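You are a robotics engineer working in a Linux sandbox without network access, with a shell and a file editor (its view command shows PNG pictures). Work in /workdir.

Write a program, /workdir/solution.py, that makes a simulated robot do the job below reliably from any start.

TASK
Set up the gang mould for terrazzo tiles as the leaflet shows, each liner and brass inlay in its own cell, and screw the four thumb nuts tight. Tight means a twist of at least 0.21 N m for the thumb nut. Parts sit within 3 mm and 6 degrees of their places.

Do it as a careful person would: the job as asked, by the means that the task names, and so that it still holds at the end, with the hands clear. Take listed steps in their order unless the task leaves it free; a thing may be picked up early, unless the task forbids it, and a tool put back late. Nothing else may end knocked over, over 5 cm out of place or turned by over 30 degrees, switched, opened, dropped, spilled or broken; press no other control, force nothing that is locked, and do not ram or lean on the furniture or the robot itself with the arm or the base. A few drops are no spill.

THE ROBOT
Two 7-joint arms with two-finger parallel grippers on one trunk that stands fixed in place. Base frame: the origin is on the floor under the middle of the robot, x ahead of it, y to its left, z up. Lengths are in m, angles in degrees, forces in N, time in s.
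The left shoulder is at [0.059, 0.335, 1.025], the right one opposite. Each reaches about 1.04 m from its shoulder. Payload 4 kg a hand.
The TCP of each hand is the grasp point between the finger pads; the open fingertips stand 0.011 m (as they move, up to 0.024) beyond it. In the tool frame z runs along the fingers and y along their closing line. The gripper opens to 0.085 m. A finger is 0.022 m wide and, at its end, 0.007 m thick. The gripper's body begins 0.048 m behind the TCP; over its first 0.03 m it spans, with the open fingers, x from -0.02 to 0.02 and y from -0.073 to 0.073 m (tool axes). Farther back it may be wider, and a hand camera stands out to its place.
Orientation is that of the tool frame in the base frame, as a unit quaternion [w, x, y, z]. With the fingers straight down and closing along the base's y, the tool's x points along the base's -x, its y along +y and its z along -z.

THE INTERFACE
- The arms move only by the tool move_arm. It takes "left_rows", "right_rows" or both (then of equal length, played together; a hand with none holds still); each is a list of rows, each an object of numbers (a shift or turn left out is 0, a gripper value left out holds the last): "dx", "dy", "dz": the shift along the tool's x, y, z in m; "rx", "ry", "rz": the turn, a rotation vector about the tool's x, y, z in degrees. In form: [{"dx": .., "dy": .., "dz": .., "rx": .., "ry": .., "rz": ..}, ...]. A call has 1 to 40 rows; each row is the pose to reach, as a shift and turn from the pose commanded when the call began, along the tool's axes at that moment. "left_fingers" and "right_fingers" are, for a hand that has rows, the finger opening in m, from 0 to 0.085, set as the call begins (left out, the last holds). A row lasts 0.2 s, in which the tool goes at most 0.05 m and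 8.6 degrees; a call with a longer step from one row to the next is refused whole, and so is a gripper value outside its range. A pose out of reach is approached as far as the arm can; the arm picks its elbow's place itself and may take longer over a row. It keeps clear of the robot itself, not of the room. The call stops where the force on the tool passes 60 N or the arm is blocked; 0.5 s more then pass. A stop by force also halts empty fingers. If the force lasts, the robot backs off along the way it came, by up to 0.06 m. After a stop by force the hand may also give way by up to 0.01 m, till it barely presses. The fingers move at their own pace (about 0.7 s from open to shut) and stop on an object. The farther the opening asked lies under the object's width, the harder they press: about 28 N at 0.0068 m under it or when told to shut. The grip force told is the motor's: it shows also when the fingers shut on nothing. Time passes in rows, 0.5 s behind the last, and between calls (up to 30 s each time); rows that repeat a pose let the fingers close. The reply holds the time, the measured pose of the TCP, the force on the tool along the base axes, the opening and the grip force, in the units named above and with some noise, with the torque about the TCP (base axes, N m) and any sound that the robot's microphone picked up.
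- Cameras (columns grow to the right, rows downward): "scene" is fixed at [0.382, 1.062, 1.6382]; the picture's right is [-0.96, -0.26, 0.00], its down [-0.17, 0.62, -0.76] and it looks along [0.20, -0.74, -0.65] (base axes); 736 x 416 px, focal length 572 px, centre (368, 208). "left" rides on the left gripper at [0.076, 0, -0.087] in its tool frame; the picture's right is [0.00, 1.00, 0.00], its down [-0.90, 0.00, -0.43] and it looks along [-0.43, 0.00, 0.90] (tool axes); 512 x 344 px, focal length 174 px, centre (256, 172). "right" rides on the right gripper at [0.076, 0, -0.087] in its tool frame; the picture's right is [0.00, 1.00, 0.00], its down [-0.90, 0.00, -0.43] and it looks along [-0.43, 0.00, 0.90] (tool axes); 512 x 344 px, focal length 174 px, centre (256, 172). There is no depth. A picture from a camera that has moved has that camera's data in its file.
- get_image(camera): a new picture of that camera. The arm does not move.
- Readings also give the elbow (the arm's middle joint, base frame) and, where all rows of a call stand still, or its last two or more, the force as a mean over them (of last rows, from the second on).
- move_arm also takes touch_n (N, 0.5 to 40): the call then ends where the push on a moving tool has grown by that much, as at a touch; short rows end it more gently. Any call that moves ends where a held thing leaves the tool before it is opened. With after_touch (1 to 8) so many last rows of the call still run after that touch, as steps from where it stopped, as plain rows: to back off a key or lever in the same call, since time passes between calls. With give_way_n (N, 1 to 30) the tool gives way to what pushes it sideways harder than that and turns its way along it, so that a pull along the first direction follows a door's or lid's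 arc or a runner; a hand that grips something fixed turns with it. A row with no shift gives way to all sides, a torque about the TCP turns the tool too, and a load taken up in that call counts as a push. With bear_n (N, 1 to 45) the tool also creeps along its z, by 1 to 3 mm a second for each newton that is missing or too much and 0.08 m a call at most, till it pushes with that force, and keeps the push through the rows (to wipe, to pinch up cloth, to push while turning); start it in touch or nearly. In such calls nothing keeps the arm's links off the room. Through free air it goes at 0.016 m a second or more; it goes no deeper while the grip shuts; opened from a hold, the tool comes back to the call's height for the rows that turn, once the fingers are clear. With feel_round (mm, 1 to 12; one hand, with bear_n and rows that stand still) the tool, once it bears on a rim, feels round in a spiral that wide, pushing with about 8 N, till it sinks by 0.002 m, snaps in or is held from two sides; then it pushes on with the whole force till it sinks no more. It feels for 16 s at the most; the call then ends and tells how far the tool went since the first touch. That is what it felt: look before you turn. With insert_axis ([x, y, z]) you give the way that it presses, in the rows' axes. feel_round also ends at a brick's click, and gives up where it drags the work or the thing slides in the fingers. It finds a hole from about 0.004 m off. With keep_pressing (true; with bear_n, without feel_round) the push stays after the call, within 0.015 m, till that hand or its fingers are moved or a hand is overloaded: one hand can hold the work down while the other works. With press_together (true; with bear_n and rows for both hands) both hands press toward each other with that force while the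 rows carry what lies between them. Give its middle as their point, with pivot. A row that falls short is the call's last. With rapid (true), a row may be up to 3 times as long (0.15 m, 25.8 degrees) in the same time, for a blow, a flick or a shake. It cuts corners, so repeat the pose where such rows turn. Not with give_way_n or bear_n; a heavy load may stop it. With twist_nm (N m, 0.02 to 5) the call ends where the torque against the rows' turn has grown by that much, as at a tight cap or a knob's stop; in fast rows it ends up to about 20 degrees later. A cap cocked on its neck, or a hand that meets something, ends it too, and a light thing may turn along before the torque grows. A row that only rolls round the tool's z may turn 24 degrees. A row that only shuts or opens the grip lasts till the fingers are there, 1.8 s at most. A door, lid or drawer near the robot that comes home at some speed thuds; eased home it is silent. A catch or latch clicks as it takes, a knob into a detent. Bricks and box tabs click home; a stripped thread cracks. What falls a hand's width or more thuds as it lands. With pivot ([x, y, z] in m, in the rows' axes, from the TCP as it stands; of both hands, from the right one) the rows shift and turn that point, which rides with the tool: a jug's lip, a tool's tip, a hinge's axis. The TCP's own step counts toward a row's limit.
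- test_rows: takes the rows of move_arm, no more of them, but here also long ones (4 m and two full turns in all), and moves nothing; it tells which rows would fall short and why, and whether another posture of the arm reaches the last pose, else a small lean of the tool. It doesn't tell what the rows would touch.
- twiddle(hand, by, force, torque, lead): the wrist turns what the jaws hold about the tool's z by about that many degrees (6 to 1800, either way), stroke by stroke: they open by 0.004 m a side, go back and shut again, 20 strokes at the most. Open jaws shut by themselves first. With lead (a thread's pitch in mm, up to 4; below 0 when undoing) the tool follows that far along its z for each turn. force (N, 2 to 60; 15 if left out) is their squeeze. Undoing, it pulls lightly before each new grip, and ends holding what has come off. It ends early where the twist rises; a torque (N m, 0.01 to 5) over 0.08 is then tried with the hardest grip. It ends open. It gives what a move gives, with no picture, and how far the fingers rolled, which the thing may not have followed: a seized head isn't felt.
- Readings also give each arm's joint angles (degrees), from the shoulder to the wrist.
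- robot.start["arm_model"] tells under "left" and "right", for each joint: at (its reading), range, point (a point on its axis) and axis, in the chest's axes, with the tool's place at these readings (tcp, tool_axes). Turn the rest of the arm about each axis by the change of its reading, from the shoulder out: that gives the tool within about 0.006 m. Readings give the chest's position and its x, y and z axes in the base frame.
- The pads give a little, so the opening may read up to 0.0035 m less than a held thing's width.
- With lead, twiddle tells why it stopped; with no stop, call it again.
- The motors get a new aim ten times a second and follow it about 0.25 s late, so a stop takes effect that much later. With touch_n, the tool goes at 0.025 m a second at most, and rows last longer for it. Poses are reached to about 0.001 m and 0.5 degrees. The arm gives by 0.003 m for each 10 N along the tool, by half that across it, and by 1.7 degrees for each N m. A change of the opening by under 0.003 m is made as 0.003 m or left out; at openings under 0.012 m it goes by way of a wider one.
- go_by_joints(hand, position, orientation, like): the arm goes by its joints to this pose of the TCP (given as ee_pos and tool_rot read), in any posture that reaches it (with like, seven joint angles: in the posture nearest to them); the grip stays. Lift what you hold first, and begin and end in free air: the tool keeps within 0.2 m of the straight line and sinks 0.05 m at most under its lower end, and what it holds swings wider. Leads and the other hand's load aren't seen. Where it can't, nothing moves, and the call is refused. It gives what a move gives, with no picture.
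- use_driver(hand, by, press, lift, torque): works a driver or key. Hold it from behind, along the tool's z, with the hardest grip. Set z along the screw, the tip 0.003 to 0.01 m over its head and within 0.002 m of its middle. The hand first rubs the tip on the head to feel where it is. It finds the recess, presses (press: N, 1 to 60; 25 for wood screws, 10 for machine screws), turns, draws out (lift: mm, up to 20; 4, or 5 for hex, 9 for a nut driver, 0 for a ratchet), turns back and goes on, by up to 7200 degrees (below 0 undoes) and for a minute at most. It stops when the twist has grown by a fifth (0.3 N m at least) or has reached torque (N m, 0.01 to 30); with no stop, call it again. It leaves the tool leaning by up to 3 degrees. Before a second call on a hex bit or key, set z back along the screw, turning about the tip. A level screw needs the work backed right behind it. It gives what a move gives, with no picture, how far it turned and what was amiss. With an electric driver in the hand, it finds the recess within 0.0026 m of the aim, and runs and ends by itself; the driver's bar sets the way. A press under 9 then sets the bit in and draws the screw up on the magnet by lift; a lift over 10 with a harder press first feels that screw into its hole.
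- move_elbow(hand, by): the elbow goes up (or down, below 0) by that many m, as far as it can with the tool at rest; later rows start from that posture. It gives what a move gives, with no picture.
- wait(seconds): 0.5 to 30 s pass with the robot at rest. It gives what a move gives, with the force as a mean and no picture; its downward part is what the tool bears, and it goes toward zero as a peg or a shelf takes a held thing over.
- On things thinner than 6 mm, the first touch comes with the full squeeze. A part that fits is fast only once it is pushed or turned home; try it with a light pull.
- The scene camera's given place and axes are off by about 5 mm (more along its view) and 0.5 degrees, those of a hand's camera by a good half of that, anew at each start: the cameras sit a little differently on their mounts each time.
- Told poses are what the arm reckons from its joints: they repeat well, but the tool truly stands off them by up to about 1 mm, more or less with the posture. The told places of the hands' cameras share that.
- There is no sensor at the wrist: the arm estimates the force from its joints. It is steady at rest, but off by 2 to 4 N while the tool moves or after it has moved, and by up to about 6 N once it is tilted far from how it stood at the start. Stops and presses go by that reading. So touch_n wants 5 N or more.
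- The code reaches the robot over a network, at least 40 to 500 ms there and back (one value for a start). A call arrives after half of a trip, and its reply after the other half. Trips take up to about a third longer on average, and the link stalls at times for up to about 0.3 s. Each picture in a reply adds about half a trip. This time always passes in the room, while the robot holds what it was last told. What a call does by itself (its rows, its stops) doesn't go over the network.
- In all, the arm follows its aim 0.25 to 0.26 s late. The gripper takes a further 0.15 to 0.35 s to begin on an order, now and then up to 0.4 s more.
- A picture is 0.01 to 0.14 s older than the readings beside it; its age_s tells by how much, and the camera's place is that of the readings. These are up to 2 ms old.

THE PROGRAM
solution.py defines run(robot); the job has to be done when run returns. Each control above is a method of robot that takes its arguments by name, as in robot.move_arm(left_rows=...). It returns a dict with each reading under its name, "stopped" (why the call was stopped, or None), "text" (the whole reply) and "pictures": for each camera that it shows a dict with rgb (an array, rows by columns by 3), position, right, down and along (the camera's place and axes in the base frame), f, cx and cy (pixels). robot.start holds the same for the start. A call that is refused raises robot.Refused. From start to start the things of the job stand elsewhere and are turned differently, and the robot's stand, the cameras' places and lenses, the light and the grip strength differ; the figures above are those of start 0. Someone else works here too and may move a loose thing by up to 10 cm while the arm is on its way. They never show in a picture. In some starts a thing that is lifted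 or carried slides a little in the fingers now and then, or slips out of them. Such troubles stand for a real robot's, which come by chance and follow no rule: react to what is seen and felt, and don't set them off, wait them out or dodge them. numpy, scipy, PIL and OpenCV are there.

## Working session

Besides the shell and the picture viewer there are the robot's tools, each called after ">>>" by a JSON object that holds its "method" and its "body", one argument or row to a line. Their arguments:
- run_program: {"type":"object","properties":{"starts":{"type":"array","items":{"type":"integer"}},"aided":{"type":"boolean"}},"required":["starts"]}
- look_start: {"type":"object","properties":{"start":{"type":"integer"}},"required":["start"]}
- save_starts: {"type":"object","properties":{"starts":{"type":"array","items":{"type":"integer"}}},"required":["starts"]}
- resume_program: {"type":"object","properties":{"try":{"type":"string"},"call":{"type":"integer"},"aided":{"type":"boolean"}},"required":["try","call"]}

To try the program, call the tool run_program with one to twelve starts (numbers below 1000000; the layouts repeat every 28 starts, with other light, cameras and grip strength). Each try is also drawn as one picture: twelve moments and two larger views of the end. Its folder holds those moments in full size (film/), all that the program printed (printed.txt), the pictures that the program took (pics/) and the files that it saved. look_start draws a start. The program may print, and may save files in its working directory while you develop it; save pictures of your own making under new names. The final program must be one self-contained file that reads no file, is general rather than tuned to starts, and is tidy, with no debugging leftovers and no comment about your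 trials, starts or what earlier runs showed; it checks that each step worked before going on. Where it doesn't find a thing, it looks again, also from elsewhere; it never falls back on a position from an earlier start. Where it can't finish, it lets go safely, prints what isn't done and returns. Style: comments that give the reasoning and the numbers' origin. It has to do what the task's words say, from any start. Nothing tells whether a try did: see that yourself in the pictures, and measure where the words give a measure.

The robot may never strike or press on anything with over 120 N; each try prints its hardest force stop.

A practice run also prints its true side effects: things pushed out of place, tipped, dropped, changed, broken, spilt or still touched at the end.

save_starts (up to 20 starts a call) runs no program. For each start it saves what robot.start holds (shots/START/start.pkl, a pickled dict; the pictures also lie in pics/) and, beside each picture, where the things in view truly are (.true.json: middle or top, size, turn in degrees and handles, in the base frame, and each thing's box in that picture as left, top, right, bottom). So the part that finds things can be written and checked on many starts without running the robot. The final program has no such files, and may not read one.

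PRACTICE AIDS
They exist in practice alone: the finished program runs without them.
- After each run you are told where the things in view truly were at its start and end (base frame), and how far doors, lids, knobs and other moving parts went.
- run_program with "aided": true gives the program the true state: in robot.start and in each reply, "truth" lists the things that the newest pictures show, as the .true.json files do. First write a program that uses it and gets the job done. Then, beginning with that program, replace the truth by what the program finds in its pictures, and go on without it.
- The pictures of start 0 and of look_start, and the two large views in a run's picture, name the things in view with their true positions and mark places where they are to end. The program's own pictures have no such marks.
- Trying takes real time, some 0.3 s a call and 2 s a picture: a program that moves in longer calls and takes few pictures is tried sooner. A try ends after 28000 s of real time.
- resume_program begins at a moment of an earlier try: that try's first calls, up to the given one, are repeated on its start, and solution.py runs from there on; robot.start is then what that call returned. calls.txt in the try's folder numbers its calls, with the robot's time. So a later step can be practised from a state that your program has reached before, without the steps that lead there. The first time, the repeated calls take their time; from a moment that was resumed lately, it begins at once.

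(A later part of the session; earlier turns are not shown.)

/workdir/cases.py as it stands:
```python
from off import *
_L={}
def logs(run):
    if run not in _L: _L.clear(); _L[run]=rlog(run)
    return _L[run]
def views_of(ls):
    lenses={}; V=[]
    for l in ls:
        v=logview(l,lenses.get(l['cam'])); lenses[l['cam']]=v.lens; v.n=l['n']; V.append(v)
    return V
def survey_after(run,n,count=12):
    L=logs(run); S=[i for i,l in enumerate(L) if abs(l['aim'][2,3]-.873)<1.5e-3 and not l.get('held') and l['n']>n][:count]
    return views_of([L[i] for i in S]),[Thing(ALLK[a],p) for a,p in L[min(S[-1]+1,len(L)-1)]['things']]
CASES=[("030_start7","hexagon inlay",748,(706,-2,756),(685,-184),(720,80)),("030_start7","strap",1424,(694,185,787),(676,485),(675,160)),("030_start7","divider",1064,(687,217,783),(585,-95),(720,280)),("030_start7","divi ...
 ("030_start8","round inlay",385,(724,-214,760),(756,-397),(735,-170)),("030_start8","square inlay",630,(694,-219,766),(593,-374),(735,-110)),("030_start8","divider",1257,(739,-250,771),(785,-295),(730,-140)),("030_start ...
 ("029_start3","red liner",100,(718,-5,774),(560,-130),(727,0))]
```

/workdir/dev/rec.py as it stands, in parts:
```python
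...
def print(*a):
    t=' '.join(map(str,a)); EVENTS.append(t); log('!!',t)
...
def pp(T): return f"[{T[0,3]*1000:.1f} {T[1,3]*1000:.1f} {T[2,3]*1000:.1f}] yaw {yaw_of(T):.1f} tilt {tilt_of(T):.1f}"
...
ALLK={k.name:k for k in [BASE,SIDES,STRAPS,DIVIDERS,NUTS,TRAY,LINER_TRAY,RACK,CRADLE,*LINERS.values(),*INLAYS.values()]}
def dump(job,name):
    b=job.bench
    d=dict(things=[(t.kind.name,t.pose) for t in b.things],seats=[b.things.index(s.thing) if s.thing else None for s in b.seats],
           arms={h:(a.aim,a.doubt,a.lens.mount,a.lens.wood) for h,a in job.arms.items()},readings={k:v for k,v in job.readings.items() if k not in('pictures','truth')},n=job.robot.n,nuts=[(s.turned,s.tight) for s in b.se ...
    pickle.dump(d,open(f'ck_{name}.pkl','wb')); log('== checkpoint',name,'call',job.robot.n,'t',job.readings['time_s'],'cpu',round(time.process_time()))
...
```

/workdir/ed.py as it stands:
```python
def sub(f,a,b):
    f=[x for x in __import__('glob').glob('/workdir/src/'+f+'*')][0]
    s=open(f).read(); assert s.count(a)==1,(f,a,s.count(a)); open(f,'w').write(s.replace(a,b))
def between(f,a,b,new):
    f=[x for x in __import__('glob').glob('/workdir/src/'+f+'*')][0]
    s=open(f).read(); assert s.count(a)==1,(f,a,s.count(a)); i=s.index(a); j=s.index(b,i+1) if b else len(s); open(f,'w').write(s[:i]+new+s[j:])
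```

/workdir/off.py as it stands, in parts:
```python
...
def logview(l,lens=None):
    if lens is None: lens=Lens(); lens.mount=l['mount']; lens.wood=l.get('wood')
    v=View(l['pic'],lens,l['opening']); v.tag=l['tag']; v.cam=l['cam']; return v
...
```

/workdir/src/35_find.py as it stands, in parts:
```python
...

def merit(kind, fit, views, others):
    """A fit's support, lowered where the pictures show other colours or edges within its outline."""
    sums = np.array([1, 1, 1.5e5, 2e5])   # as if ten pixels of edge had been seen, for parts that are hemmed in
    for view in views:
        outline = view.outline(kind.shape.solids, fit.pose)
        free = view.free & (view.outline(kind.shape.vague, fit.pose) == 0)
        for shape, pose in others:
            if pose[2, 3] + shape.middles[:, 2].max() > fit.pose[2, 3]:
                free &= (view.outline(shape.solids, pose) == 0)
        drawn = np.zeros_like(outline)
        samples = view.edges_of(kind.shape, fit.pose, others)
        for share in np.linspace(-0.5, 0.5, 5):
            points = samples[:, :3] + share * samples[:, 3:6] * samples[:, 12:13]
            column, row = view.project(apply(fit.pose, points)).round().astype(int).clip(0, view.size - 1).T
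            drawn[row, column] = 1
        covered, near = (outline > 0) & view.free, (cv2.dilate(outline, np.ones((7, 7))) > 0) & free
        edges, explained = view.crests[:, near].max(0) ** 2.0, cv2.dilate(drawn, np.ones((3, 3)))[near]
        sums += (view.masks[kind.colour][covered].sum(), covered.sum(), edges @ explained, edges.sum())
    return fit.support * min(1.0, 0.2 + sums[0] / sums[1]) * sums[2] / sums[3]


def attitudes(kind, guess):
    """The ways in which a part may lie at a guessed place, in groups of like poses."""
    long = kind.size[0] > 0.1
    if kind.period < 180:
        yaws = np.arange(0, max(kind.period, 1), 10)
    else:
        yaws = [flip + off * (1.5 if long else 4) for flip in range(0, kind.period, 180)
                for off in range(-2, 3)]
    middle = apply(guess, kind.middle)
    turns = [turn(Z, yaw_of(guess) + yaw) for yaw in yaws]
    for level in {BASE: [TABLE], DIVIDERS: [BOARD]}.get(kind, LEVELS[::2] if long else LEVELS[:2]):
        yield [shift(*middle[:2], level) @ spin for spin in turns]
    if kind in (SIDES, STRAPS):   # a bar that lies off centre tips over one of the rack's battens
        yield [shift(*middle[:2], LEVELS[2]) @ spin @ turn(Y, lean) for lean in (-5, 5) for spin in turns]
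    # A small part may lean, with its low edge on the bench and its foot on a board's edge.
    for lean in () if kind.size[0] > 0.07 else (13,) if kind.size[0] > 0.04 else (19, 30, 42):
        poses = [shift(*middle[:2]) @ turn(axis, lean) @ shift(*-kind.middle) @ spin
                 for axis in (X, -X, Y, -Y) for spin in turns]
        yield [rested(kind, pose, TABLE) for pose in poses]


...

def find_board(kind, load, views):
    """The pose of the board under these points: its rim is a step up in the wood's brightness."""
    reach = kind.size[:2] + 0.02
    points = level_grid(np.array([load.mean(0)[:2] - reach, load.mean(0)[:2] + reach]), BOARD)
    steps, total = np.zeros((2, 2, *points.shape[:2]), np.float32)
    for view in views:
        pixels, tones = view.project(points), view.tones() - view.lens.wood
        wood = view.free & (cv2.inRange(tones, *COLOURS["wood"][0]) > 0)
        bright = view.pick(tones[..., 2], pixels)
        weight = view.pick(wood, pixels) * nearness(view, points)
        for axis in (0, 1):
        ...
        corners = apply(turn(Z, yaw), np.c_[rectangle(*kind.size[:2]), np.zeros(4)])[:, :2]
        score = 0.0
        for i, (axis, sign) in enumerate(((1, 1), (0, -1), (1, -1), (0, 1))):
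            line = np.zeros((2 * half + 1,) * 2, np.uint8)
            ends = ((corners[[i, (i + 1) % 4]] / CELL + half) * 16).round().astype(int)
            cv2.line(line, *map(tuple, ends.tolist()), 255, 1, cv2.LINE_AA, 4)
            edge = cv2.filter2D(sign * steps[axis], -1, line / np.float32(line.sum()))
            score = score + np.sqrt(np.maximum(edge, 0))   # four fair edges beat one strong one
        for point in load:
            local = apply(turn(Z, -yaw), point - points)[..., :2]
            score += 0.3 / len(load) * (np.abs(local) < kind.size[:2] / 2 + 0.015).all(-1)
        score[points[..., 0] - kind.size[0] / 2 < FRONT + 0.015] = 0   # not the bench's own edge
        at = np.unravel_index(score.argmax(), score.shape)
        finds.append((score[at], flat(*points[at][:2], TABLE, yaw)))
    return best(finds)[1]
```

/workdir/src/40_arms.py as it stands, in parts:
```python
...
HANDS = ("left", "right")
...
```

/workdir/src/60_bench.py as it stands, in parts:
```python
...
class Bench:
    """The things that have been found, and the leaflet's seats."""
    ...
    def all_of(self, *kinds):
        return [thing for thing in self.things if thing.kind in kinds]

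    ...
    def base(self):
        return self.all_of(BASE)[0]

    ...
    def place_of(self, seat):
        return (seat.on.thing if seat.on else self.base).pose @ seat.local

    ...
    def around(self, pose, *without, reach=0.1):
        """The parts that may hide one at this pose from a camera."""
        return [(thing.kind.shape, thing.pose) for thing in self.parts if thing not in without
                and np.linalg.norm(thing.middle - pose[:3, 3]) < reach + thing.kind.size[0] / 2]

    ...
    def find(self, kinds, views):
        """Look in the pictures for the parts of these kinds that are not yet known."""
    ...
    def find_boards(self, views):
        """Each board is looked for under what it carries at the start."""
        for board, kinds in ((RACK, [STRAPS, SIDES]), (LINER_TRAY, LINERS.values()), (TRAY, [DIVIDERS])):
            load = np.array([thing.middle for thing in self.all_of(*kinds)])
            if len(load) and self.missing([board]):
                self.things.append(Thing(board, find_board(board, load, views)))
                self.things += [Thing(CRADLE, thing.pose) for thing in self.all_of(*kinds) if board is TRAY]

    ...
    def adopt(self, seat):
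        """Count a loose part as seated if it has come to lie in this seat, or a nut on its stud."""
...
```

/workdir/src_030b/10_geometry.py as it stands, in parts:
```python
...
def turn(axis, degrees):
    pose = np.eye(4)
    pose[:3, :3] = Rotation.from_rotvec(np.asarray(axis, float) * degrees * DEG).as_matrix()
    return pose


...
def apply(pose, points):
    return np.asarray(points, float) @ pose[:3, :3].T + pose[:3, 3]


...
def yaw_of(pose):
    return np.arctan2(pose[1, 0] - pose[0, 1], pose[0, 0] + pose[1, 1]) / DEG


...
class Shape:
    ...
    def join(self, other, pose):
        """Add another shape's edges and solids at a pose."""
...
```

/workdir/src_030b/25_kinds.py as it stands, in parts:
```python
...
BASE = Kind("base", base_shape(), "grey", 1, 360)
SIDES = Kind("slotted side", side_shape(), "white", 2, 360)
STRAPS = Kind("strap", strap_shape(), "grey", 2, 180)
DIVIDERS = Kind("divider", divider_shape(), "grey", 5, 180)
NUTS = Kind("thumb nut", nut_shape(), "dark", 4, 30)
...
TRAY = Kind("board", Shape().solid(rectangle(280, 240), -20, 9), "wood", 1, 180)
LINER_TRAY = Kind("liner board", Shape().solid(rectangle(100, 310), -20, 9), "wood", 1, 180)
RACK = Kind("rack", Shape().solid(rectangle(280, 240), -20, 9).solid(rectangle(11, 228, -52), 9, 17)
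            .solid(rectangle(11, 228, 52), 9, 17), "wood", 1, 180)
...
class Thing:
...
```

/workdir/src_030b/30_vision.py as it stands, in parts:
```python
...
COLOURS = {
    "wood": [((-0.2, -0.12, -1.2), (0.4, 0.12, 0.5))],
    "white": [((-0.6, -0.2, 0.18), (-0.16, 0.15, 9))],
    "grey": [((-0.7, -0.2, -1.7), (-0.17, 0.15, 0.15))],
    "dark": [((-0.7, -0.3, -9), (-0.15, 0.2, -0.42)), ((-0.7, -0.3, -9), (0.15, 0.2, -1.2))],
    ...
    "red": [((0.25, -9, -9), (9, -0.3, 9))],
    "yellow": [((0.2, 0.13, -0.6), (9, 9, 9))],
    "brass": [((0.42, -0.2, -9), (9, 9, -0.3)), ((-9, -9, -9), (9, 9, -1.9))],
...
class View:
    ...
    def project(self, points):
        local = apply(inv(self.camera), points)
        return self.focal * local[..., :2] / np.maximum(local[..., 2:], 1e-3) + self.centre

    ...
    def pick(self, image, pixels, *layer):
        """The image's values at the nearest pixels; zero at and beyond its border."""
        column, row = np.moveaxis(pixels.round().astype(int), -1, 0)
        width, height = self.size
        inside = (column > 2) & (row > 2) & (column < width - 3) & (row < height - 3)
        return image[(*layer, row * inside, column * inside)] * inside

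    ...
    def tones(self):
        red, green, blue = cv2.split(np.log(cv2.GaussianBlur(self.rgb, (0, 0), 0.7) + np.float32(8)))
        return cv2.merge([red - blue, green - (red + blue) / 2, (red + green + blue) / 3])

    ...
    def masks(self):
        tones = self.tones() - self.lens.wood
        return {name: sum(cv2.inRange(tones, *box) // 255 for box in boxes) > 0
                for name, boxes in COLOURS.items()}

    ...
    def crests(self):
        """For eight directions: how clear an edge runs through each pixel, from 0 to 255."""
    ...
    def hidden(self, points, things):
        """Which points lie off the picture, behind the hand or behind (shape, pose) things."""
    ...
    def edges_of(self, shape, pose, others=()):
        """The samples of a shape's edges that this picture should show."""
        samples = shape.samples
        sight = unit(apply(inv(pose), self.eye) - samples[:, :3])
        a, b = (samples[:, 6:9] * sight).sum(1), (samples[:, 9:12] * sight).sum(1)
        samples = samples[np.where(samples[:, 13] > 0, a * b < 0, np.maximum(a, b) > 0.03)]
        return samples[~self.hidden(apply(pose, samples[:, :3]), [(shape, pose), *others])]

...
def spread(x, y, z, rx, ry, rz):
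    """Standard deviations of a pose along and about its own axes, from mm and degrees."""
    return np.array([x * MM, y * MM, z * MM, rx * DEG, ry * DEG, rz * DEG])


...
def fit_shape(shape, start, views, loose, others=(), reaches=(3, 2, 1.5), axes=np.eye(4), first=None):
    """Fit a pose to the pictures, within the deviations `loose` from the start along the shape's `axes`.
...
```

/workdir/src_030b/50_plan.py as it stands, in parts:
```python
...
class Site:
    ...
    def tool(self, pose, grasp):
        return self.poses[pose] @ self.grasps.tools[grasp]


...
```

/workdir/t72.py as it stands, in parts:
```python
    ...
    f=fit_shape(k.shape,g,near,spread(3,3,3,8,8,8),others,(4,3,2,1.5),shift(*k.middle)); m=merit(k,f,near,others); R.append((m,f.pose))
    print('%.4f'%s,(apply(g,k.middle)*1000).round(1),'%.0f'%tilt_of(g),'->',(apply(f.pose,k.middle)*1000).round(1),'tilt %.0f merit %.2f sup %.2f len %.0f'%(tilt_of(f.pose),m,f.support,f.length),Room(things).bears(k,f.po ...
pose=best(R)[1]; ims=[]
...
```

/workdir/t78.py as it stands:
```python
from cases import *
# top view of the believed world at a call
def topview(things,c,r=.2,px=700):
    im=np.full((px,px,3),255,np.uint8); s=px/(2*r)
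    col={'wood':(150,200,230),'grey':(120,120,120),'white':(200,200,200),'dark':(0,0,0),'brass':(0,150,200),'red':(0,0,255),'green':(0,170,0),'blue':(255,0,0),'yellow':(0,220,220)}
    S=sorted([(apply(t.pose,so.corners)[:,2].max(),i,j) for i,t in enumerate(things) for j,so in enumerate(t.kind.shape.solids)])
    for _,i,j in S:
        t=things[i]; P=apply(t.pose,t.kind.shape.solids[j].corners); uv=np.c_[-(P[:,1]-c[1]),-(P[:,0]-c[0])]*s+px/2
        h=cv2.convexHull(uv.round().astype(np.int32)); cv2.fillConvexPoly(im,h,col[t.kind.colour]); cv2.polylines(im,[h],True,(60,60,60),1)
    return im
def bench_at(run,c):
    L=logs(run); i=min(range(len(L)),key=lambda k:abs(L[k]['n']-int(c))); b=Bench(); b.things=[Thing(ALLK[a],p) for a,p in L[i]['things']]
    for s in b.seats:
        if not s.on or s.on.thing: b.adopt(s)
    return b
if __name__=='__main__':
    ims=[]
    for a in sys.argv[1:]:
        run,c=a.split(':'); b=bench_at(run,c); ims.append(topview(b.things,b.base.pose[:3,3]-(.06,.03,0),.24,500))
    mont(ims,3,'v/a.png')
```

View /workdir/v/a.png

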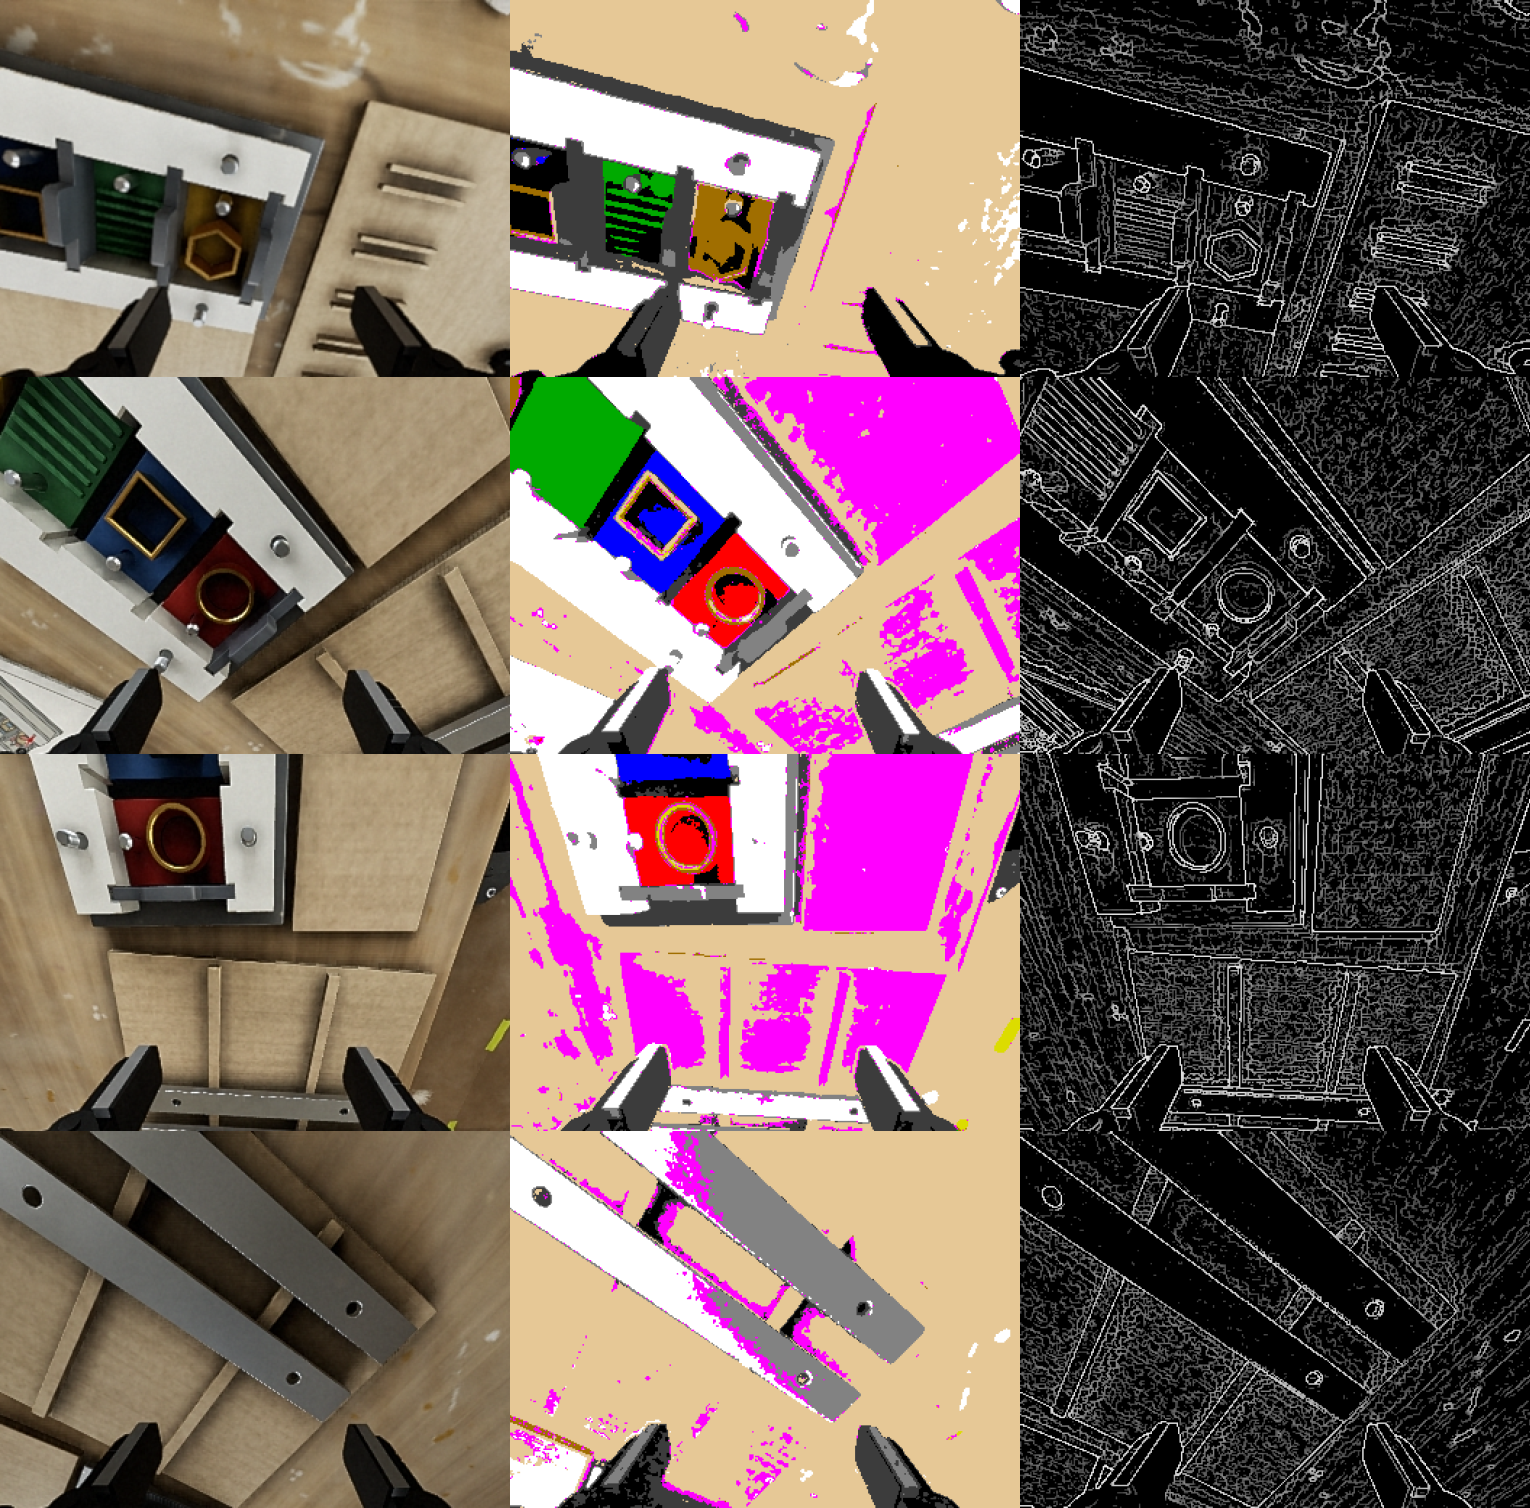

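```bash
cd /workdir && cat > t80.py <<'EOF'
from t78 import *
import inspect
def parts(kind, fit, views, others):
    src=open('/workdir/src/35_find.py').read(); src=src[src.index('def merit('):src.index('def attitudes(')]
    src=src[:src.index('    return fit.support')]+'    return sums\n'
    g=dict(Bench.find.__globals__); exec(src,g); s=g['merit'](kind,fit,views,others)
    return 'sup %.2f col %.2f expl %.2f'%(fit.support,s[0]/s[1],s[2]/s[3])
if __name__=='__main__':
  for a in sys.argv[1:]:
    run,c,name=a.split(':'); b=bench_at(run,c); L=logs(run); l=min(L,key=lambda l:abs(l['n']-int(c))); v=logview(l)
    print(run,l['n'],'wood',l['wood'])
    for t in b.things:
        if t.kind.name.endswith(name):
            o=b.around(t.pose,t); f=fit_shape(t.kind.shape,t.pose,[v],spread(1,1,1,1,1,2),o)
            if f.length>50:
                px=v.project(apply(f.pose,t.kind.body)); T=v.tones()-v.lens.wood; tt=np.array([v.pick(T[...,i],px) for i in range(3)])
                print('  ',t.kind.name,pp(f.pose),parts(t.kind,f,[v],o),'merit %.2f'%merit(t.kind,f,[v],o),np.percentile(tt,[10,50,90],axis=1).T.round(2).tolist())
EOF
python3 t80.py 032_start44:298:divider 032_start44:300:divider 032_start49:260:divider 032_start49:264:divider 032_start49:280:strap 032_start49:276:strap 032_start49:23:strap 032_start49:8:strap 032_start51:293:strap; python3 - <<'EOF'
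from cases import *
import glob
for d in sorted(glob.glob('runs/03[12]_*')):
    L=logs(d[5:]); w={l['cam']:l['wood'] for l in L if l['wood'] is not None}
    print(d[5:],{k:v.round(2).tolist() for k,v in w.items()})
EOF
```

```text
032_start44 298 wood [0.36586714 0.05434895 5.03364   ]
   divider [725.65 -193.19 750.11] yaw 178.28 tilt 0.52 sup 0.46 col 0.71 expl 0.75 merit 0.31 [[-0.44, -0.39, 0.19], [-0.06, -0.05, 0.04], [-1.41, -0.77, -0.49]]
   divider [732.99 -20.59 752.56] yaw 178.14 tilt 1.82 sup 0.49 col 0.63 expl 0.75 merit 0.30 [[-0.55, -0.41, 0.47], [-0.08, -0.05, 0.15], [-2.46, -1.0, -0.5]]
   divider [731.15 -77.62 751.41] yaw 178.00 tilt 1.14 sup 0.46 col 0.80 expl 0.75 merit 0.35 [[-0.52, -0.48, -0.39], [-0.05, -0.02, 0.01], [-1.38, -0.92, -0.5]]
   divider [728.53 -135.13 750.85] yaw 177.54 tilt 0.37 sup 0.46 col 0.76 expl 0.75 merit 0.33 [[-0.41, -0.35, -0.26], [-0.06, -0.05, -0.03], [-1.19, -0.73, -0.49]]
032_start44 300 wood [0.36586714 0.05434895 5.03364   ]
   divider [726.01 -193.20 752.46] yaw 177.56 tilt 0.87 sup 0.47 col 0.94 expl 0.75 merit 0.35 [[-0.49, -0.47, -0.42], [-0.06, -0.05, -0.04], [-0.62, -0.55, -0.39]]
   divider [730.48 -78.29 751.49] yaw 177.68 tilt 0.91 sup 0.48 col 0.78 expl 0.75 merit 0.35 [[-0.5, -0.47, -0.37], [-0.04, -0.03, 0.2], [-1.6, -0.94, -0.35]]
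   divider [728.23 -136.31 752.21] yaw 177.40 tilt 0.60 sup 0.49 col 0.69 expl 0.75 merit 0.33 [[-0.43, -0.37, 0.43], [-0.05, -0.04, 0.13], [-1.65, -0.8, -0.28]]
032_start49 260 wood [0.44628716 0.06086588 4.459758  ]
   divider [720.85 171.21 751.57] yaw 0.69 tilt 0.43 sup 0.52 col 0.75 expl 0.14 merit 0.07 [[-0.54, -0.51, -0.22], [-0.23, -0.09, -0.06], [-1.15, -0.38, -0.08]]
032_start49 264 wood [0.44628716 0.06086588 4.459758  ]
   divider [721.00 171.52 750.95] yaw 0.75 tilt 0.66 sup 0.55 col 0.73 expl 0.22 merit 0.11 [[-0.54, -0.5, -0.25], [-0.24, -0.1, -0.05], [-1.15, -0.3, 0.03]]
032_start49 280 wood [0.44628716 0.06086588 4.459758  ]
   strap [661.59 375.22 757.07] yaw 176.41 tilt 0.14 sup 0.53 col 0.25 expl 0.85 merit 0.20 [[-0.35, -0.31, -0.26], [-0.04, -0.03, -0.0], [0.19, 0.3, 0.38]]
032_start49 276 wood [0.44628716 0.06086588 4.459758  ]
   strap [665.81 432.06 756.74] yaw 176.14 tilt 1.30 sup 0.65 col 0.64 expl 0.78 merit 0.43 [[-0.44, -0.31, -0.27], [-0.06, -0.03, -0.02], [-0.67, 0.13, 0.34]]
   strap [662.11 375.16 756.48] yaw 176.27 tilt 0.54 sup 0.51 col 0.65 expl 0.80 merit 0.35 [[-0.38, -0.33, -0.28], [-0.04, -0.03, -0.02], [-0.01, 0.11, 0.39]]
032_start49 23 wood None
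032_start49 8 wood None
032_start51 292 wood [0.4372139  0.04291677 4.7706814 ]
   strap [721.31 531.45 755.90] yaw 176.69 tilt 1.60 sup 0.58 col 0.81 expl 0.83 merit 0.48 [[-0.37, -0.27, -0.21], [-0.05, -0.03, -0.02], [-1.55, -0.11, 0.01]]
   strap [720.26 475.21 755.81] yaw 177.77 tilt 0.96 sup 0.54 col 0.83 expl 0.79 merit 0.43 [[-0.31, -0.24, -0.22], [-0.04, -0.02, -0.01], [-0.33, -0.16, -0.01]]
031_start10 {'right': [0.3400000035762787, 0.029999999329447746, 5.019999980926514], 'left': [0.3499999940395355, 0.03999999910593033, 4.659999847412109]}
031_start12 {'right': [0.2800000011920929, 0.029999999329447746, 5.019999980926514], 'left': [0.4099999964237213, 0.019999999552965164, 4.880000114440918]}
031_start4 {'right': [0.3400000035762787, 0.03999999910593033, 4.949999809265137], 'left': [0.41999998688697815, 0.03999999910593033, 4.800000190734863]}
031_start5 {'right': [0.2199999988079071, 0.03999999910593033, 5.0], 'left': [0.3700000047683716, 0.03999999910593033, 4.730000019073486]}
031_start6 {'right': [0.3400000035762787, 0.03999999910593033, 5.090000152587891], 'left': [0.41999998688697815, 0.05000000074505806, 4.809999942779541]}
031_start9 {'right': [0.30000001192092896, 0.029999999329447746, 5.119999885559082], 'left': [0.38999998569488525, 0.03999999910593033, 4.760000228881836]}
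032_start43 {'right': [0.20999999344348907, 0.05000000074505806, 5.070000171661377], 'left': [0.4000000059604645, 0.05000000074505806, 4.849999904632568]}
032_start44 {'right': [0.3700000047683716, 0.05000000074505806, 5.03000020980835], 'left': [0.4099999964237213, 0.05999999865889549, 4.989999771118164]}
032_start45 {'right': [0.38999998569488525, 0.05000000074505806, 4.829999923706055], 'left': [0.46000000834465027, 0.05999999865889549, 4.789999961853027]}
032_start46 {'right': [0.23999999463558197, 0.029999999329447746, 5.139999866485596], 'left': [0.3199999928474426, 0.029999999329447746, 4.900000095367432]}
032_start48 {'right': [0.23999999463558197, 0.05000000074505806, 5.110000133514404], 'left': [0.3499999940395355, 0.07999999821186066, 4.699999809265137]}
032_start49 {'right': [0.33000001311302185, 0.05000000074505806, 4.880000114440918], 'left': [0.44999998807907104, 0.05999999865889549, 4.460000038146973]}
032_start51 {'right': [0.3199999928474426, 0.03999999910593033, 5.099999904632568], 'left': [0.4399999976158142, 0.03999999910593033, 4.769999980926514]}
032_start53 {'right': [0.2800000011920929, 0.029999999329447746, 4.880000114440918], 'left': [0.3799999952316284, 0.03999999910593033, 4.710000038146973]}
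032_start54 {'right': [0.25999999046325684, 0.05999999865889549, 4.940000057220459], 'left': [0.36000001430511475, 0.07000000029802322, 4.909999847412109]}
032_start55 {'right': [0.3499999940395355, 0.03999999910593033, 5.159999847412109], 'left': [0.4099999964237213, 0.05999999865889549, 4.730000019073486]}
```

```bash
cd /workdir && cat > t81.py <<'EOF'
from t78 import *
import glob
R={}
for d in sorted(glob.glob('runs/029_*')+glob.glob('runs/03[12]_*')):
    L=logs(d[5:]); le={}
    for l in L:
        if l['cam'] not in le and l['wood'] is not None: le[l['cam']]=logview(l).lens
    things=[Thing(ALLK[a],p) for a,p in next(l for l in L if len(l['things'])>20)['things']]
    for h in HANDS:
        V=[logview(l,le[h]) for l in L[:12] if l['cam']==h]
        T=np.concatenate([v.tones()[:170:3,130:380:3].reshape(-1,3) for v in V[1:]]); warm=(T[:,0]>.12)&(T[:,0]<.8)&(abs(T[:,1])<.15)
        pc=np.percentile(T[warm,2],[50,70,85,95]); out={}
        for name,ks in dict(strap=[STRAPS],side=[SIDES],base=[BASE],div=[DIVIDERS],nut=[NUTS],board=[RACK,TRAY,LINER_TRAY]).items():
            S=[]
            for t in things:
                if t.kind in ks:
                    P=np.random.default_rng(0).uniform(-.4,.4,(150,3))*t.kind.size*(.4 if name=='div' else 1,1,0); P[:,2]={'base':.011,'board':.009}.get(name,t.kind.size[2]); P=apply(t.pose,P)
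                    for v in V:
                        ok=~v.hidden(P,[(o.kind.shape,o.pose) for o in things if o is not t and o.kind.colour!='wood'])&(np.linalg.norm(P-v.eye,axis=1)<.3)
                        tt=v.tones(); px=v.project(P[ok]); S.append(np.array([v.pick(tt[...,i],px) for i in range(3)]).T)
            S=np.concatenate(S)
            if len(S)>30: out[name]=np.percentile(S,[10,50,90],axis=0)
        R[d[5:],h]=(le[h].wood,pc,out)
        print(d[5:].ljust(12),h[0],'%.2f'%le[h].wood[2],(pc-le[h].wood[2]).round(2),' '.join('%s %s'%(k,(v[:,2]-le[h].wood[2]).round(1)) for k,v in out.items() if k in(('strap','side','base','board') if h=='left' else ('div','nut','board'))),flush=True)
pickle.dump(R,open('tones.pkl','wb'))
EOF
python3 t81.py
```

```text
029_start11  l 4.72 [-0.06  0.1   0.21  0.33] strap [-0.1 -0.   0.1] side [0.6 0.7 0.7] base [-0.3 -0.2 -0.1] board [-1.3 -0.1  0.3]
029_start11  r 5.01 [-0.06  0.08  0.15  0.2 ] div [-0.5 -0.4 -0. ] nut [-1.4 -1.1 -0.4] board [-0.7 -0.   0.2]
029_start13  l 4.69 [-0.12  0.17  0.29  0.38] strap [-0.2 -0.   0.2] side [0.5 0.6 0.7] base [-0.5 -0.4 -0.1] board [-1.2 -0.1  0.3]
029_start13  r 5.02 [-0.06  0.06  0.12  0.16] div [-0.7 -0.5 -0. ] nut [-1.7 -1.3 -0.6] board [-0.6 -0.   0.2]
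029_start2   l 4.82 [-0.08  0.1   0.19  0.27] strap [-0.2 -0.1  0.1] side [0.6 0.6 0.7] base [-0.5 -0.3 -0.2] board [-1.3 -0.6  0.2]
029_start2   r 4.92 [-0.07  0.1   0.2   0.26] div [-0.5 -0.4  0. ] nut [-1.6 -1.3 -0.6] board [-0.6 -0.   0.3]
029_start3   l 4.85 [-0.08  0.11  0.21  0.28] strap [-0.1  0.   0.2] side [0.5 0.6 0.6] base [-0.5 -0.3 -0. ] board [-1.  -0.3  0.2]
029_start3   r 5.06 [-0.07  0.1   0.19  0.25] div [-0.6 -0.4 -0. ] nut [-1.4 -1.1 -0.5] board [-0.5  0.   0.2]
029_start7   l 4.86 [-0.06  0.1   0.21  0.27] strap [-0.3 -0.2 -0.1] side [0.4 0.5 0.5] base [-0.5 -0.4 -0.3] board [-0.9  0.1  0.3]
029_start7   r 4.92 [-0.05  0.06  0.14  0.19] div [-0.6 -0.4 -0.1] nut [-1.6 -1.1 -0.4] board [-0.6  0.   0.2]
029_start8   l 4.89 [-0.06  0.1   0.24  0.33] strap [-0.2 -0.1  0.1] side [0.5 0.5 0.6] base [-0.5 -0.3 -0.2] board [-1.2 -0.3  0.3]
029_start8   r 4.89 [-0.06  0.1   0.2   0.27] div [-0.5 -0.4 -0.1] nut [-1.6 -1.2 -0.6] board [-0.6  0.1  0.3]
031_start10  l 4.66 [-0.1   0.13  0.3   0.43] strap [-0.1 -0.1  0.2] side [0.6 0.7 0.7] base [-0.4 -0.3 -0.1] board [-1.2 -0.1  0.4]
031_start10  r 5.02 [-0.05  0.08  0.16  0.2 ] div [-0.6 -0.4 -0.1] nut [-1.7 -1.3 -0.8] board [-0.7 -0.1  0.2]
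031_start12  l 4.88 [-0.07  0.11  0.23  0.34] strap [-0.1  0.   0.1] side [0.5 0.6 0.6] base [-0.4 -0.3 -0.1] board [-1.2 -0.2  0.3]
031_start12  r 5.02 [-0.06  0.07  0.16  0.26] div [-0.6 -0.5 -0.1] nut [-1.7 -1.2 -0.7] board [-0.5 -0.   0.2]
031_start4   l 4.80 [-0.09  0.14  0.26  0.35] strap [-0.2 -0.   0.1] side [0.6 0.7 0.7] base [-0.4 -0.3 -0.1] board [-1.4 -0.2  0.3]
031_start4   r 4.95 [-0.05  0.08  0.16  0.21] div [-0.6 -0.4 -0.1] nut [-1.8 -1.3 -0.6] board [-0.6 -0.1  0.2]
031_start5   l 4.73 [-0.08  0.11  0.24  0.34] strap [-0.1 -0.   0.2] side [0.6 0.7 0.7] base [-0.4 -0.3 -0.1] board [-1.4 -0.5  0.3]
031_start5   r 5.00 [-0.04  0.05  0.11  0.19] div [-0.6 -0.4  0. ] nut [-1.7 -1.3 -0.6] board [-0.6  0.   0.2]
031_start6   l 4.81 [-0.08  0.1   0.25  0.38] strap [-0.1 -0.   0.2] side [0.6 0.6 0.7] base [-0.4 -0.3 -0.2] board [-1.1 -0.1  0.4]
031_start6   r 5.09 [-0.05  0.08  0.14  0.22] div [-0.5 -0.4 -0. ] nut [-1.6 -1.2 -0.5] board [-0.6 -0.   0.2]
031_start9   l 4.76 [-0.08  0.12  0.24  0.37] strap [-0.2 -0.1  0.1] side [0.6 0.6 0.6] base [-0.5 -0.3 -0.2] board [-1.2 -0.1  0.4]
031_start9   r 5.12 [-0.06  0.08  0.14  0.19] div [-0.7 -0.5 -0.2] nut [-1.6 -1.3 -0.4] board [-0.6 -0.   0.1]
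032_start43  l 4.85 [-0.08  0.12  0.26  0.33] strap [-0.2 -0.1  0. ] side [0.4 0.5 0.6] base [-0.4 -0.3 -0.1] board [-1.3  0.1  0.4]
032_start43  r 5.07 [-0.05  0.06  0.11  0.16] div [-0.5 -0.4 -0.1] nut [-1.6 -1.3 -0.6] board [-0.5  0.1  0.2]
032_start44  l 4.99 [-0.06  0.08  0.16  0.22] strap [-0.2 -0.1  0.1] side [0.3 0.5 0.6] base [-0.6 -0.4 -0.2] board [-1.1 -0.4  0.2]
032_start44  r 5.03 [-0.06  0.1   0.2   0.25] div [-0.5 -0.4  0. ] nut [-1.5 -1.1 -0.6] board [-0.6 -0.   0.2]
032_start45  l 4.79 [-0.07  0.12  0.26  0.4 ] strap [-0.2 -0.1  0.1] side [0.6 0.7 0.7] base [-0.5 -0.3 -0.1] board [-1.3 -0.1  0.3]
032_start45  r 4.83 [-0.06  0.08  0.15  0.2 ] div [-0.6 -0.4 -0.1] nut [-1.8 -1.5 -0.9] board [-0.6  0.   0.2]
032_start46  l 4.90 [-0.09  0.11  0.21  0.29] strap [-0.2 -0.1  0.1] side [0.5 0.6 0.6] base [-0.5 -0.4 -0.1] board [-1.2 -0.1  0.3]
032_start46  r 5.14 [-0.04  0.04  0.11  0.2 ] div [-0.5 -0.4 -0.3] nut [-1.5 -1.2 -0.6] board [-0.6 -0.   0.2]
032_start48  l 4.70 [-0.09  0.12  0.28  0.38] strap [-0.1  0.   0.2] side [0.6 0.6 0.7] base [-0.3 -0.2  0. ] board [-1.4 -0.1  0.3]
032_start48  r 5.11 [-0.05  0.07  0.14  0.19] div [-0.6 -0.5 -0.1] nut [-1.6 -1.3 -0.6] board [-0.6 -0.1  0.2]
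032_start49  l 4.46 [-0.07  0.12  0.28  0.43] strap [-0.1  0.   0.2] side [0.7 0.7 0.8] base [-0.3 -0.2 -0. ] board [-1.4 -0.2  0.3]
032_start49  r 4.88 [-0.06  0.07  0.14  0.18] div [-0.6 -0.5 -0.2] nut [-2.  -1.4 -0.9] board [-0.6 -0.   0.2]
032_start51  l 4.77 [-0.07  0.09  0.22  0.35] strap [-0.2 -0.   0.1] side [0.6 0.6 0.6] base [-0.5 -0.4 -0.2] board [-0.4  0.1  0.3]
032_start51  r 5.10 [-0.05  0.09  0.13  0.17] div [-0.6 -0.4 -0.1] nut [-1.8 -1.4 -0.6] board [-0.6  0.1  0.2]
032_start53  l 4.71 [-0.08  0.09  0.19  0.27] strap [-0.2 -0.1  0.1] side [0.6 0.7 0.7] base [-0.5 -0.4 -0.2] board [-1.  -0.2  0.4]
032_start53  r 4.88 [-0.05  0.07  0.14  0.19] div [-0.5 -0.4 -0.1] nut [-1.8 -1.4 -0.8] board [-0.5  0.   0.2]
032_start54  l 4.91 [-0.1   0.13  0.24  0.31] strap [-0.3 -0.1  0.2] side [0.5 0.6 0.6] base [-0.4 -0.3 -0.1] board [-1.3 -0.5  0.2]
032_start54  r 4.94 [-0.05  0.11  0.17  0.21] div [-0.6 -0.4 -0. ] nut [-1.7 -1.2 -0.6] board [-0.5  0.   0.2]
032_start55  l 4.73 [-0.08  0.11  0.23  0.35] strap [-0.2 -0.1  0.1] side [0.5 0.6 0.7] base [-0.5 -0.4 -0.2] board [-1.3 -0.2  0.4]
032_start55  r 5.16 [-0.05  0.1   0.16  0.2 ] div [-0.6 -0.4 -0.2] nut [-1.7 -1.3 -0.7] board [-0.7  0.   0.2]
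```

```bash
cd /workdir && cat > p7.py <<'EOF'
from ed import *
sub('30','"wood": [((-0.2, -0.12, -1.2), (0.4, 0.12, 0.5))],','"wood": [((-0.2, -0.12, -1.2), (0.4, 0.12, 0.7))],')
sub('30','"grey": [((-0.7, -0.2, -1.7), (-0.17, 0.15, 0.15))],','"grey": [((-0.7, -0.2, -1.7), (-0.17, 0.15, 0.35))],')
between('35','def merit(','def attitudes(','''def merit(kind, fit, views, others):
    """A fit's support, lowered where the pictures show other colours or edges within its outline."""
    coloured = covered = explained = total = 1.0
    for view in views:
        outline = view.outline(kind.shape.solids, fit.pose)
        free = view.outline(kind.shape.vague, fit.pose) == 0
        for shape, pose in others:
            if pose[2, 3] + shape.middles[:, 2].max() > fit.pose[2, 3]:
                free &= view.outline(shape.solids, pose) == 0
        drawn = np.zeros_like(outline)
        samples = view.edges_of(kind.shape, fit.pose, others)
        for share in np.linspace(-0.5, 0.5, 5):
            points = samples[:, :3] + share * samples[:, 3:6] * samples[:, 12:13]
            column, row = view.project(apply(fit.pose, points)).round().astype(int).clip(0, view.size - 1).T
            drawn[row, column] = 1
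        near = (cv2.dilate(outline, np.ones((7, 7))) > 0) & view.free
        edges, free = view.crests[:, near].max(0) ** 2.0, free[near]
        drawn = cv2.dilate(drawn, np.ones((3, 3)))[near] > 0
        # Over other parts, stray edges may be theirs; there the usual three quarters count as explained.
        explained += edges @ (drawn * np.where(free, 1.0, 0.75))
        total += edges @ (drawn | free)
        coloured += (view.masks[kind.colour] & view.free)[outline > 0].sum()
        covered += view.free[outline > 0].sum()
    return fit.support * min(1.0, 0.2 + coloured / covered) * explained / total


''')
EOF
python3 p7.py; cat > t82.py <<'EOF'
from t78 import *
import glob,collections
# merit of seated parts against empty seats
old={}; exec(open('/workdir/src_030b/35_find.py').read(),dict(Bench.find.__globals__),old); om=old['merit']
D=collections.defaultdict(list); rng=np.random.default_rng(0)
for d in sorted(glob.glob('runs/031_*')+glob.glob('runs/032_start4[569]')+glob.glob('runs/032_start5[345]')):
    L=logs(d[5:])
    for i,l in enumerate(L[:-1]):
        if l['held'] or not L[i-1]['held'] or len(l['things'])<25: continue
        b=Bench(); b.things=[Thing(ALLK[a],p) for a,p in L[i+1]['things'] if not(L[i+1]['held'] and a==L[i+1]['held'][0] and p[2,3]>.8)]
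        for s in b.seats:
            if not s.on or s.on.thing: b.adopt(s)
        v=logview(l); tip=v.tool[:3,3]
        for st in b.steps[:-1]:
          for s in st:
            if s.on and not s.on.thing: continue
            P=b.place_of(s)
            if np.linalg.norm((P[:3,3]-tip)[:2])>(.07 if s.kind.size[0]<.1 else .11) or (not s.thing and not any(o.thing for o in st)): continue
            if s.thing and np.linalg.norm((P[:3,3]-tip)[:2])>.04: continue
            o=b.around(P,s.thing); f=fit_shape(s.kind.shape,s.thing.pose if s.thing else P,[v],spread(1,1,1,1,1,2),o)
            if f.length>80: D[s.kind.name.split()[-1],bool(s.thing)].append((merit(s.kind,f,[v],o),om(s.kind,f,[v],o),f.support))
for k in sorted(D):
    A=np.array(D[k]); print(k,len(A),*[n+str(np.percentile(A[:,j],[0,5,50,95,100]).round(2)) for j,n in enumerate(('new','old','sup'))])
EOF
time python3 t82.py
```

```text
('divider', False) 49 new[0.03 0.04 0.12 0.17 0.29] old[0.03 0.04 0.1  0.17 0.29] sup[0.16 0.17 0.3  0.57 0.6 ]
('divider', True) 61 new[0.24 0.27 0.4  0.48 0.51] old[0.07 0.24 0.4  0.48 0.51] sup[0.41 0.44 0.57 0.65 0.68]
('inlay', False) 9 new[0.03 0.04 0.05 0.06 0.06] old[0.03 0.04 0.05 0.06 0.06] sup[0.23 0.23 0.32 0.39 0.4 ]
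('inlay', True) 108 new[0.26 0.28 0.42 0.53 0.59] old[0.26 0.28 0.42 0.53 0.59] sup[0.37 0.41 0.66 0.77 0.81]
('liner', False) 36 new[0.01 0.01 0.01 0.02 0.02] old[0.01 0.01 0.01 0.02 0.02] sup[0.04 0.05 0.08 0.14 0.16]
('liner', True) 174 new[0.06 0.08 0.38 0.51 0.55] old[0.06 0.08 0.38 0.51 0.55] sup[0.24 0.4  0.58 0.69 0.74]
('side', False) 12 new[0.   0.01 0.01 0.02 0.04] old[0.   0.   0.01 0.02 0.03] sup[0.05 0.05 0.08 0.16 0.21]
('side', True) 24 new[0.55 0.57 0.61 0.64 0.66] old[0.55 0.58 0.65 0.73 0.75] sup[0.72 0.76 0.81 0.85 0.87]
('strap', False) 12 new[0.02 0.03 0.04 0.06 0.06] old[0.02 0.03 0.04 0.06 0.06] sup[0.27 0.28 0.33 0.42 0.45]
('strap', True) 24 new[0.42 0.43 0.52 0.63 0.63] old[0.41 0.43 0.52 0.63 0.64] sup[0.69 0.75 0.8  0.84 0.85]
real	0m38.830s
user	0m42.540s
sys	0m0.960s
```

```bash
cd /workdir && cat > t83.py <<'EOF'
from t78 import *
import glob
for d in sorted(glob.glob('runs/029_*')+glob.glob('runs/03[12]_*')):
    L=logs(d[5:]); le={}
    for l in L:
        if l['cam'] not in le and l['wood'] is not None: le[l['cam']]=logview(l).lens
    b=Bench(); b.things=[Thing(ALLK[a],p) for a,p in next(l for l in L if len(l['things'])>20)['things']]
    y0=np.mean([t.pose[1,3] for t in b.all_of(DIVIDERS)])
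    if len(sys.argv)>1:
        b.things=b.parts; b.find_boards([logview(l,le[l['cam']]) for l in L[:12]])
    print(d[5:].ljust(12),*['%s %4.0f %4.0f %4.1f |'%(t.kind.name[:4],t.pose[0,3]*1000,(t.pose[1,3]-y0)*1000,yaw_of(t.pose)) for t in b.all_of(RACK,LINER_TRAY,TRAY)],'bars',[int((t.pose[1,3]-y0)*1000) for t in sorted(b.all_of(SIDES,STRAPS),key=lambda t:t.pose[1,3])],flush=True)
EOF
python3 t83.py
```

```text
029_start11  rack  734  503 -3.1 | line  593  229  1.1 | boar  686  -66  0.4 | bars [447, 523, 581, 637]
029_start13  rack  668  557  1.1 | line  592  249  1.1 | boar  685  -66  0.4 | bars [458, 530, 587, 644]
029_start2   rack  714  540 -1.0 | line  581  235  3.9 | boar  685  -64 -0.3 | bars [453, 510, 568, 625]
029_start3   rack  684  545 -0.3 | line  588  238 -1.0 | boar  684  -66  0.4 | bars [458, 515, 573, 630]
029_start7   rack  674  549 -2.4 | line  589  241 -0.3 | boar  685  -66 -0.3 | bars [521, 579, 636, 689]
029_start8   rack  684  545 -0.3 | line  579  233  3.2 | boar  683  -66  0.4 | bars [459, 516, 574, 630]
031_start10  rack  685  544 -0.3 | line  590  239  0.4 | boar  685  -66  0.4 | bars [458, 515, 572, 630]
031_start12  rack  669  545  3.9 | line  588  236 -3.1 | boar  686  -66 -0.3 | bars [459, 515, 573, 630]
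031_start4   rack  672  541  0.4 | line  569  236 -1.7 | boar  684  -66  0.4 | bars [455, 512, 570, 627]
031_start5   rack  699  545 -3.1 | line  587  228  2.5 | boar  684  -64 -0.3 | bars [459, 515, 573, 630]
031_start6   rack  685  543  0.4 | line  589  239  0.4 | boar  685  -66 -0.3 | bars [459, 515, 574, 630]
031_start9   rack  685  550 -0.3 | line  583  232  0.4 | boar  679  -66 -1.0 | bars [463, 520, 578, 635]
032_start43  rack  701  546 -0.3 | line  590  241 -0.3 | boar  685  -66 -0.3 | bars [459, 516, 574, 631]
032_start44  rack  711  544  2.5 | line  590  239 -0.3 | boar  685  -66 -0.3 | bars [458, 514, 572, 629]
032_start45  rack  684  545 -0.3 | line  589  240 -0.3 | boar  685  -66 -0.3 | bars [459, 516, 574, 631]
032_start46  rack  685  545 -0.3 | line  591  239 -0.3 | boar  684  -66 -0.3 | bars [458, 524, 574, 630]
032_start48  rack  662  554 -5.2 | line  593  229  0.4 | boar  685  -66 -0.3 | bars [456, 526, 583, 640]
032_start49  rack  660  540 -3.8 | line  590  238  0.4 | boar  685  -66  0.4 | bars [454, 511, 568, 625]
032_start51  rack  768  291 -0.3 | line  589  239 -0.3 | boar  685  -66  0.4 | bars [455, 512, 571, 626]
032_start53  rack  704  548  3.2 | line  569  229 -1.7 | boar  685  -66 -0.3 | bars [461, 518, 576, 633]
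032_start54  rack  684  547  0.4 | line  567  247 -0.3 | boar  684  -64 -0.3 | bars [461, 518, 576, 632]
032_start55  rack  685  545 -0.3 | line  591  241 -0.3 | boar  685  -66  0.4 | bars [459, 515, 574, 630]
```

```bash
cd /workdir && cat > p7.py <<'EOF'
from ed import *
sub('30','"yellow": [((0.2, 0.13, -0.6), (9, 9, 9))],','"yellow": [((0.2, 0.13, -1.3), (9, 9, 9))],')
sub('35','''def find_board(kind, load, views):
    """The pose of the board under these points: its rim is a step up in the wood's brightness."""
''','''def find_board(kind, load, beside, views):
    """The pose of the board under some points and beside others: its rim is a step up in brightness."""
''')
sub('35','''        for point in load:
            local = apply(turn(Z, -yaw), point - points)[..., :2]
            score += 0.3 / len(load) * (np.abs(local) < kind.size[:2] / 2 + 0.015).all(-1)
''','''        for marks, weight, margin in ((load, 0.6 / len(load), 0.0), (beside, -0.3, -0.005)):
            for mark in marks:
                local = apply(turn(Z, -yaw), mark - points)[..., :2]
                score += weight * (np.abs(local) < kind.size[:2] / 2 + margin).all(-1)
''')
sub('60','''                self.things.append(Thing(board, find_board(board, load, views)))
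''','''                beside = [point for base in self.all_of(BASE) for point in apply(base.pose, BASE.corners[:8:2])]
                self.things.append(Thing(board, find_board(board, load, beside, views)))
''')
EOF
python3 p7.py; python3 t83.py x
```

```text
029_start11  rack  736  551 -3.8 | line  593  229  1.1 | boar  686  -66  0.4 | bars [447, 523, 581, 637]
029_start13  rack  668  557  1.1 | line  592  249  1.1 | boar  685  -66  0.4 | bars [458, 530, 587, 644]
029_start2   rack  714  540 -1.0 | line  581  235  3.9 | boar  685  -64 -0.3 | bars [453, 510, 568, 625]
029_start3   rack  684  545 -0.3 | line  588  238 -1.0 | boar  684  -66  0.4 | bars [458, 515, 573, 630]
029_start7   rack  674  549 -2.4 | line  589  241 -0.3 | boar  685  -66 -0.3 | bars [521, 579, 636, 689]
029_start8   rack  684  545 -0.3 | line  579  233  3.2 | boar  683  -66  0.4 | bars [459, 516, 574, 630]
031_start10  rack  685  544 -0.3 | line  590  239  0.4 | boar  685  -66  0.4 | bars [458, 515, 572, 630]
031_start12  rack  669  545  3.9 | line  588  236 -2.4 | boar  686  -66 -0.3 | bars [459, 515, 573, 630]
031_start4   rack  672  541  0.4 | line  569  236 -1.7 | boar  684  -66  0.4 | bars [455, 512, 570, 627]
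031_start5   rack  699  545 -3.1 | line  587  228  2.5 | boar  684  -64 -0.3 | bars [459, 515, 573, 630]
031_start6   rack  685  543  0.4 | line  589  239  0.4 | boar  685  -66 -0.3 | bars [459, 515, 574, 630]
031_start9   rack  685  550 -0.3 | line  583  232  0.4 | boar  679  -66 -1.0 | bars [463, 520, 578, 635]
032_start43  rack  701  546 -0.3 | line  590  241 -0.3 | boar  685  -66 -0.3 | bars [459, 516, 574, 631]
032_start44  rack  711  544  2.5 | line  590  239 -0.3 | boar  685  -66 -0.3 | bars [458, 514, 572, 629]
032_start45  rack  684  545 -0.3 | line  589  240 -0.3 | boar  685  -66 -0.3 | bars [459, 516, 574, 631]
032_start46  rack  685  545 -0.3 | line  591  239 -0.3 | boar  684  -66 -0.3 | bars [458, 524, 574, 630]
032_start48  rack  662  554 -5.2 | line  593  229  0.4 | boar  685  -66 -0.3 | bars [456, 526, 583, 640]
032_start49  rack  660  540 -3.8 | line  590  238  0.4 | boar  685  -66  0.4 | bars [454, 511, 568, 625]
032_start51  rack  720  541 -2.4 | line  589  239 -0.3 | boar  685  -66  0.4 | bars [455, 512, 571, 626]
032_start53  rack  704  548  3.2 | line  569  229 -1.7 | boar  685  -66 -0.3 | bars [461, 518, 576, 633]
032_start54  rack  684  547  0.4 | line  567  247 -0.3 | boar  684  -64 -0.3 | bars [461, 518, 576, 632]
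032_start55  rack  685  545 -0.3 | line  591  241 -0.3 | boar  685  -66  0.4 | bars [459, 515, 574, 630]
```

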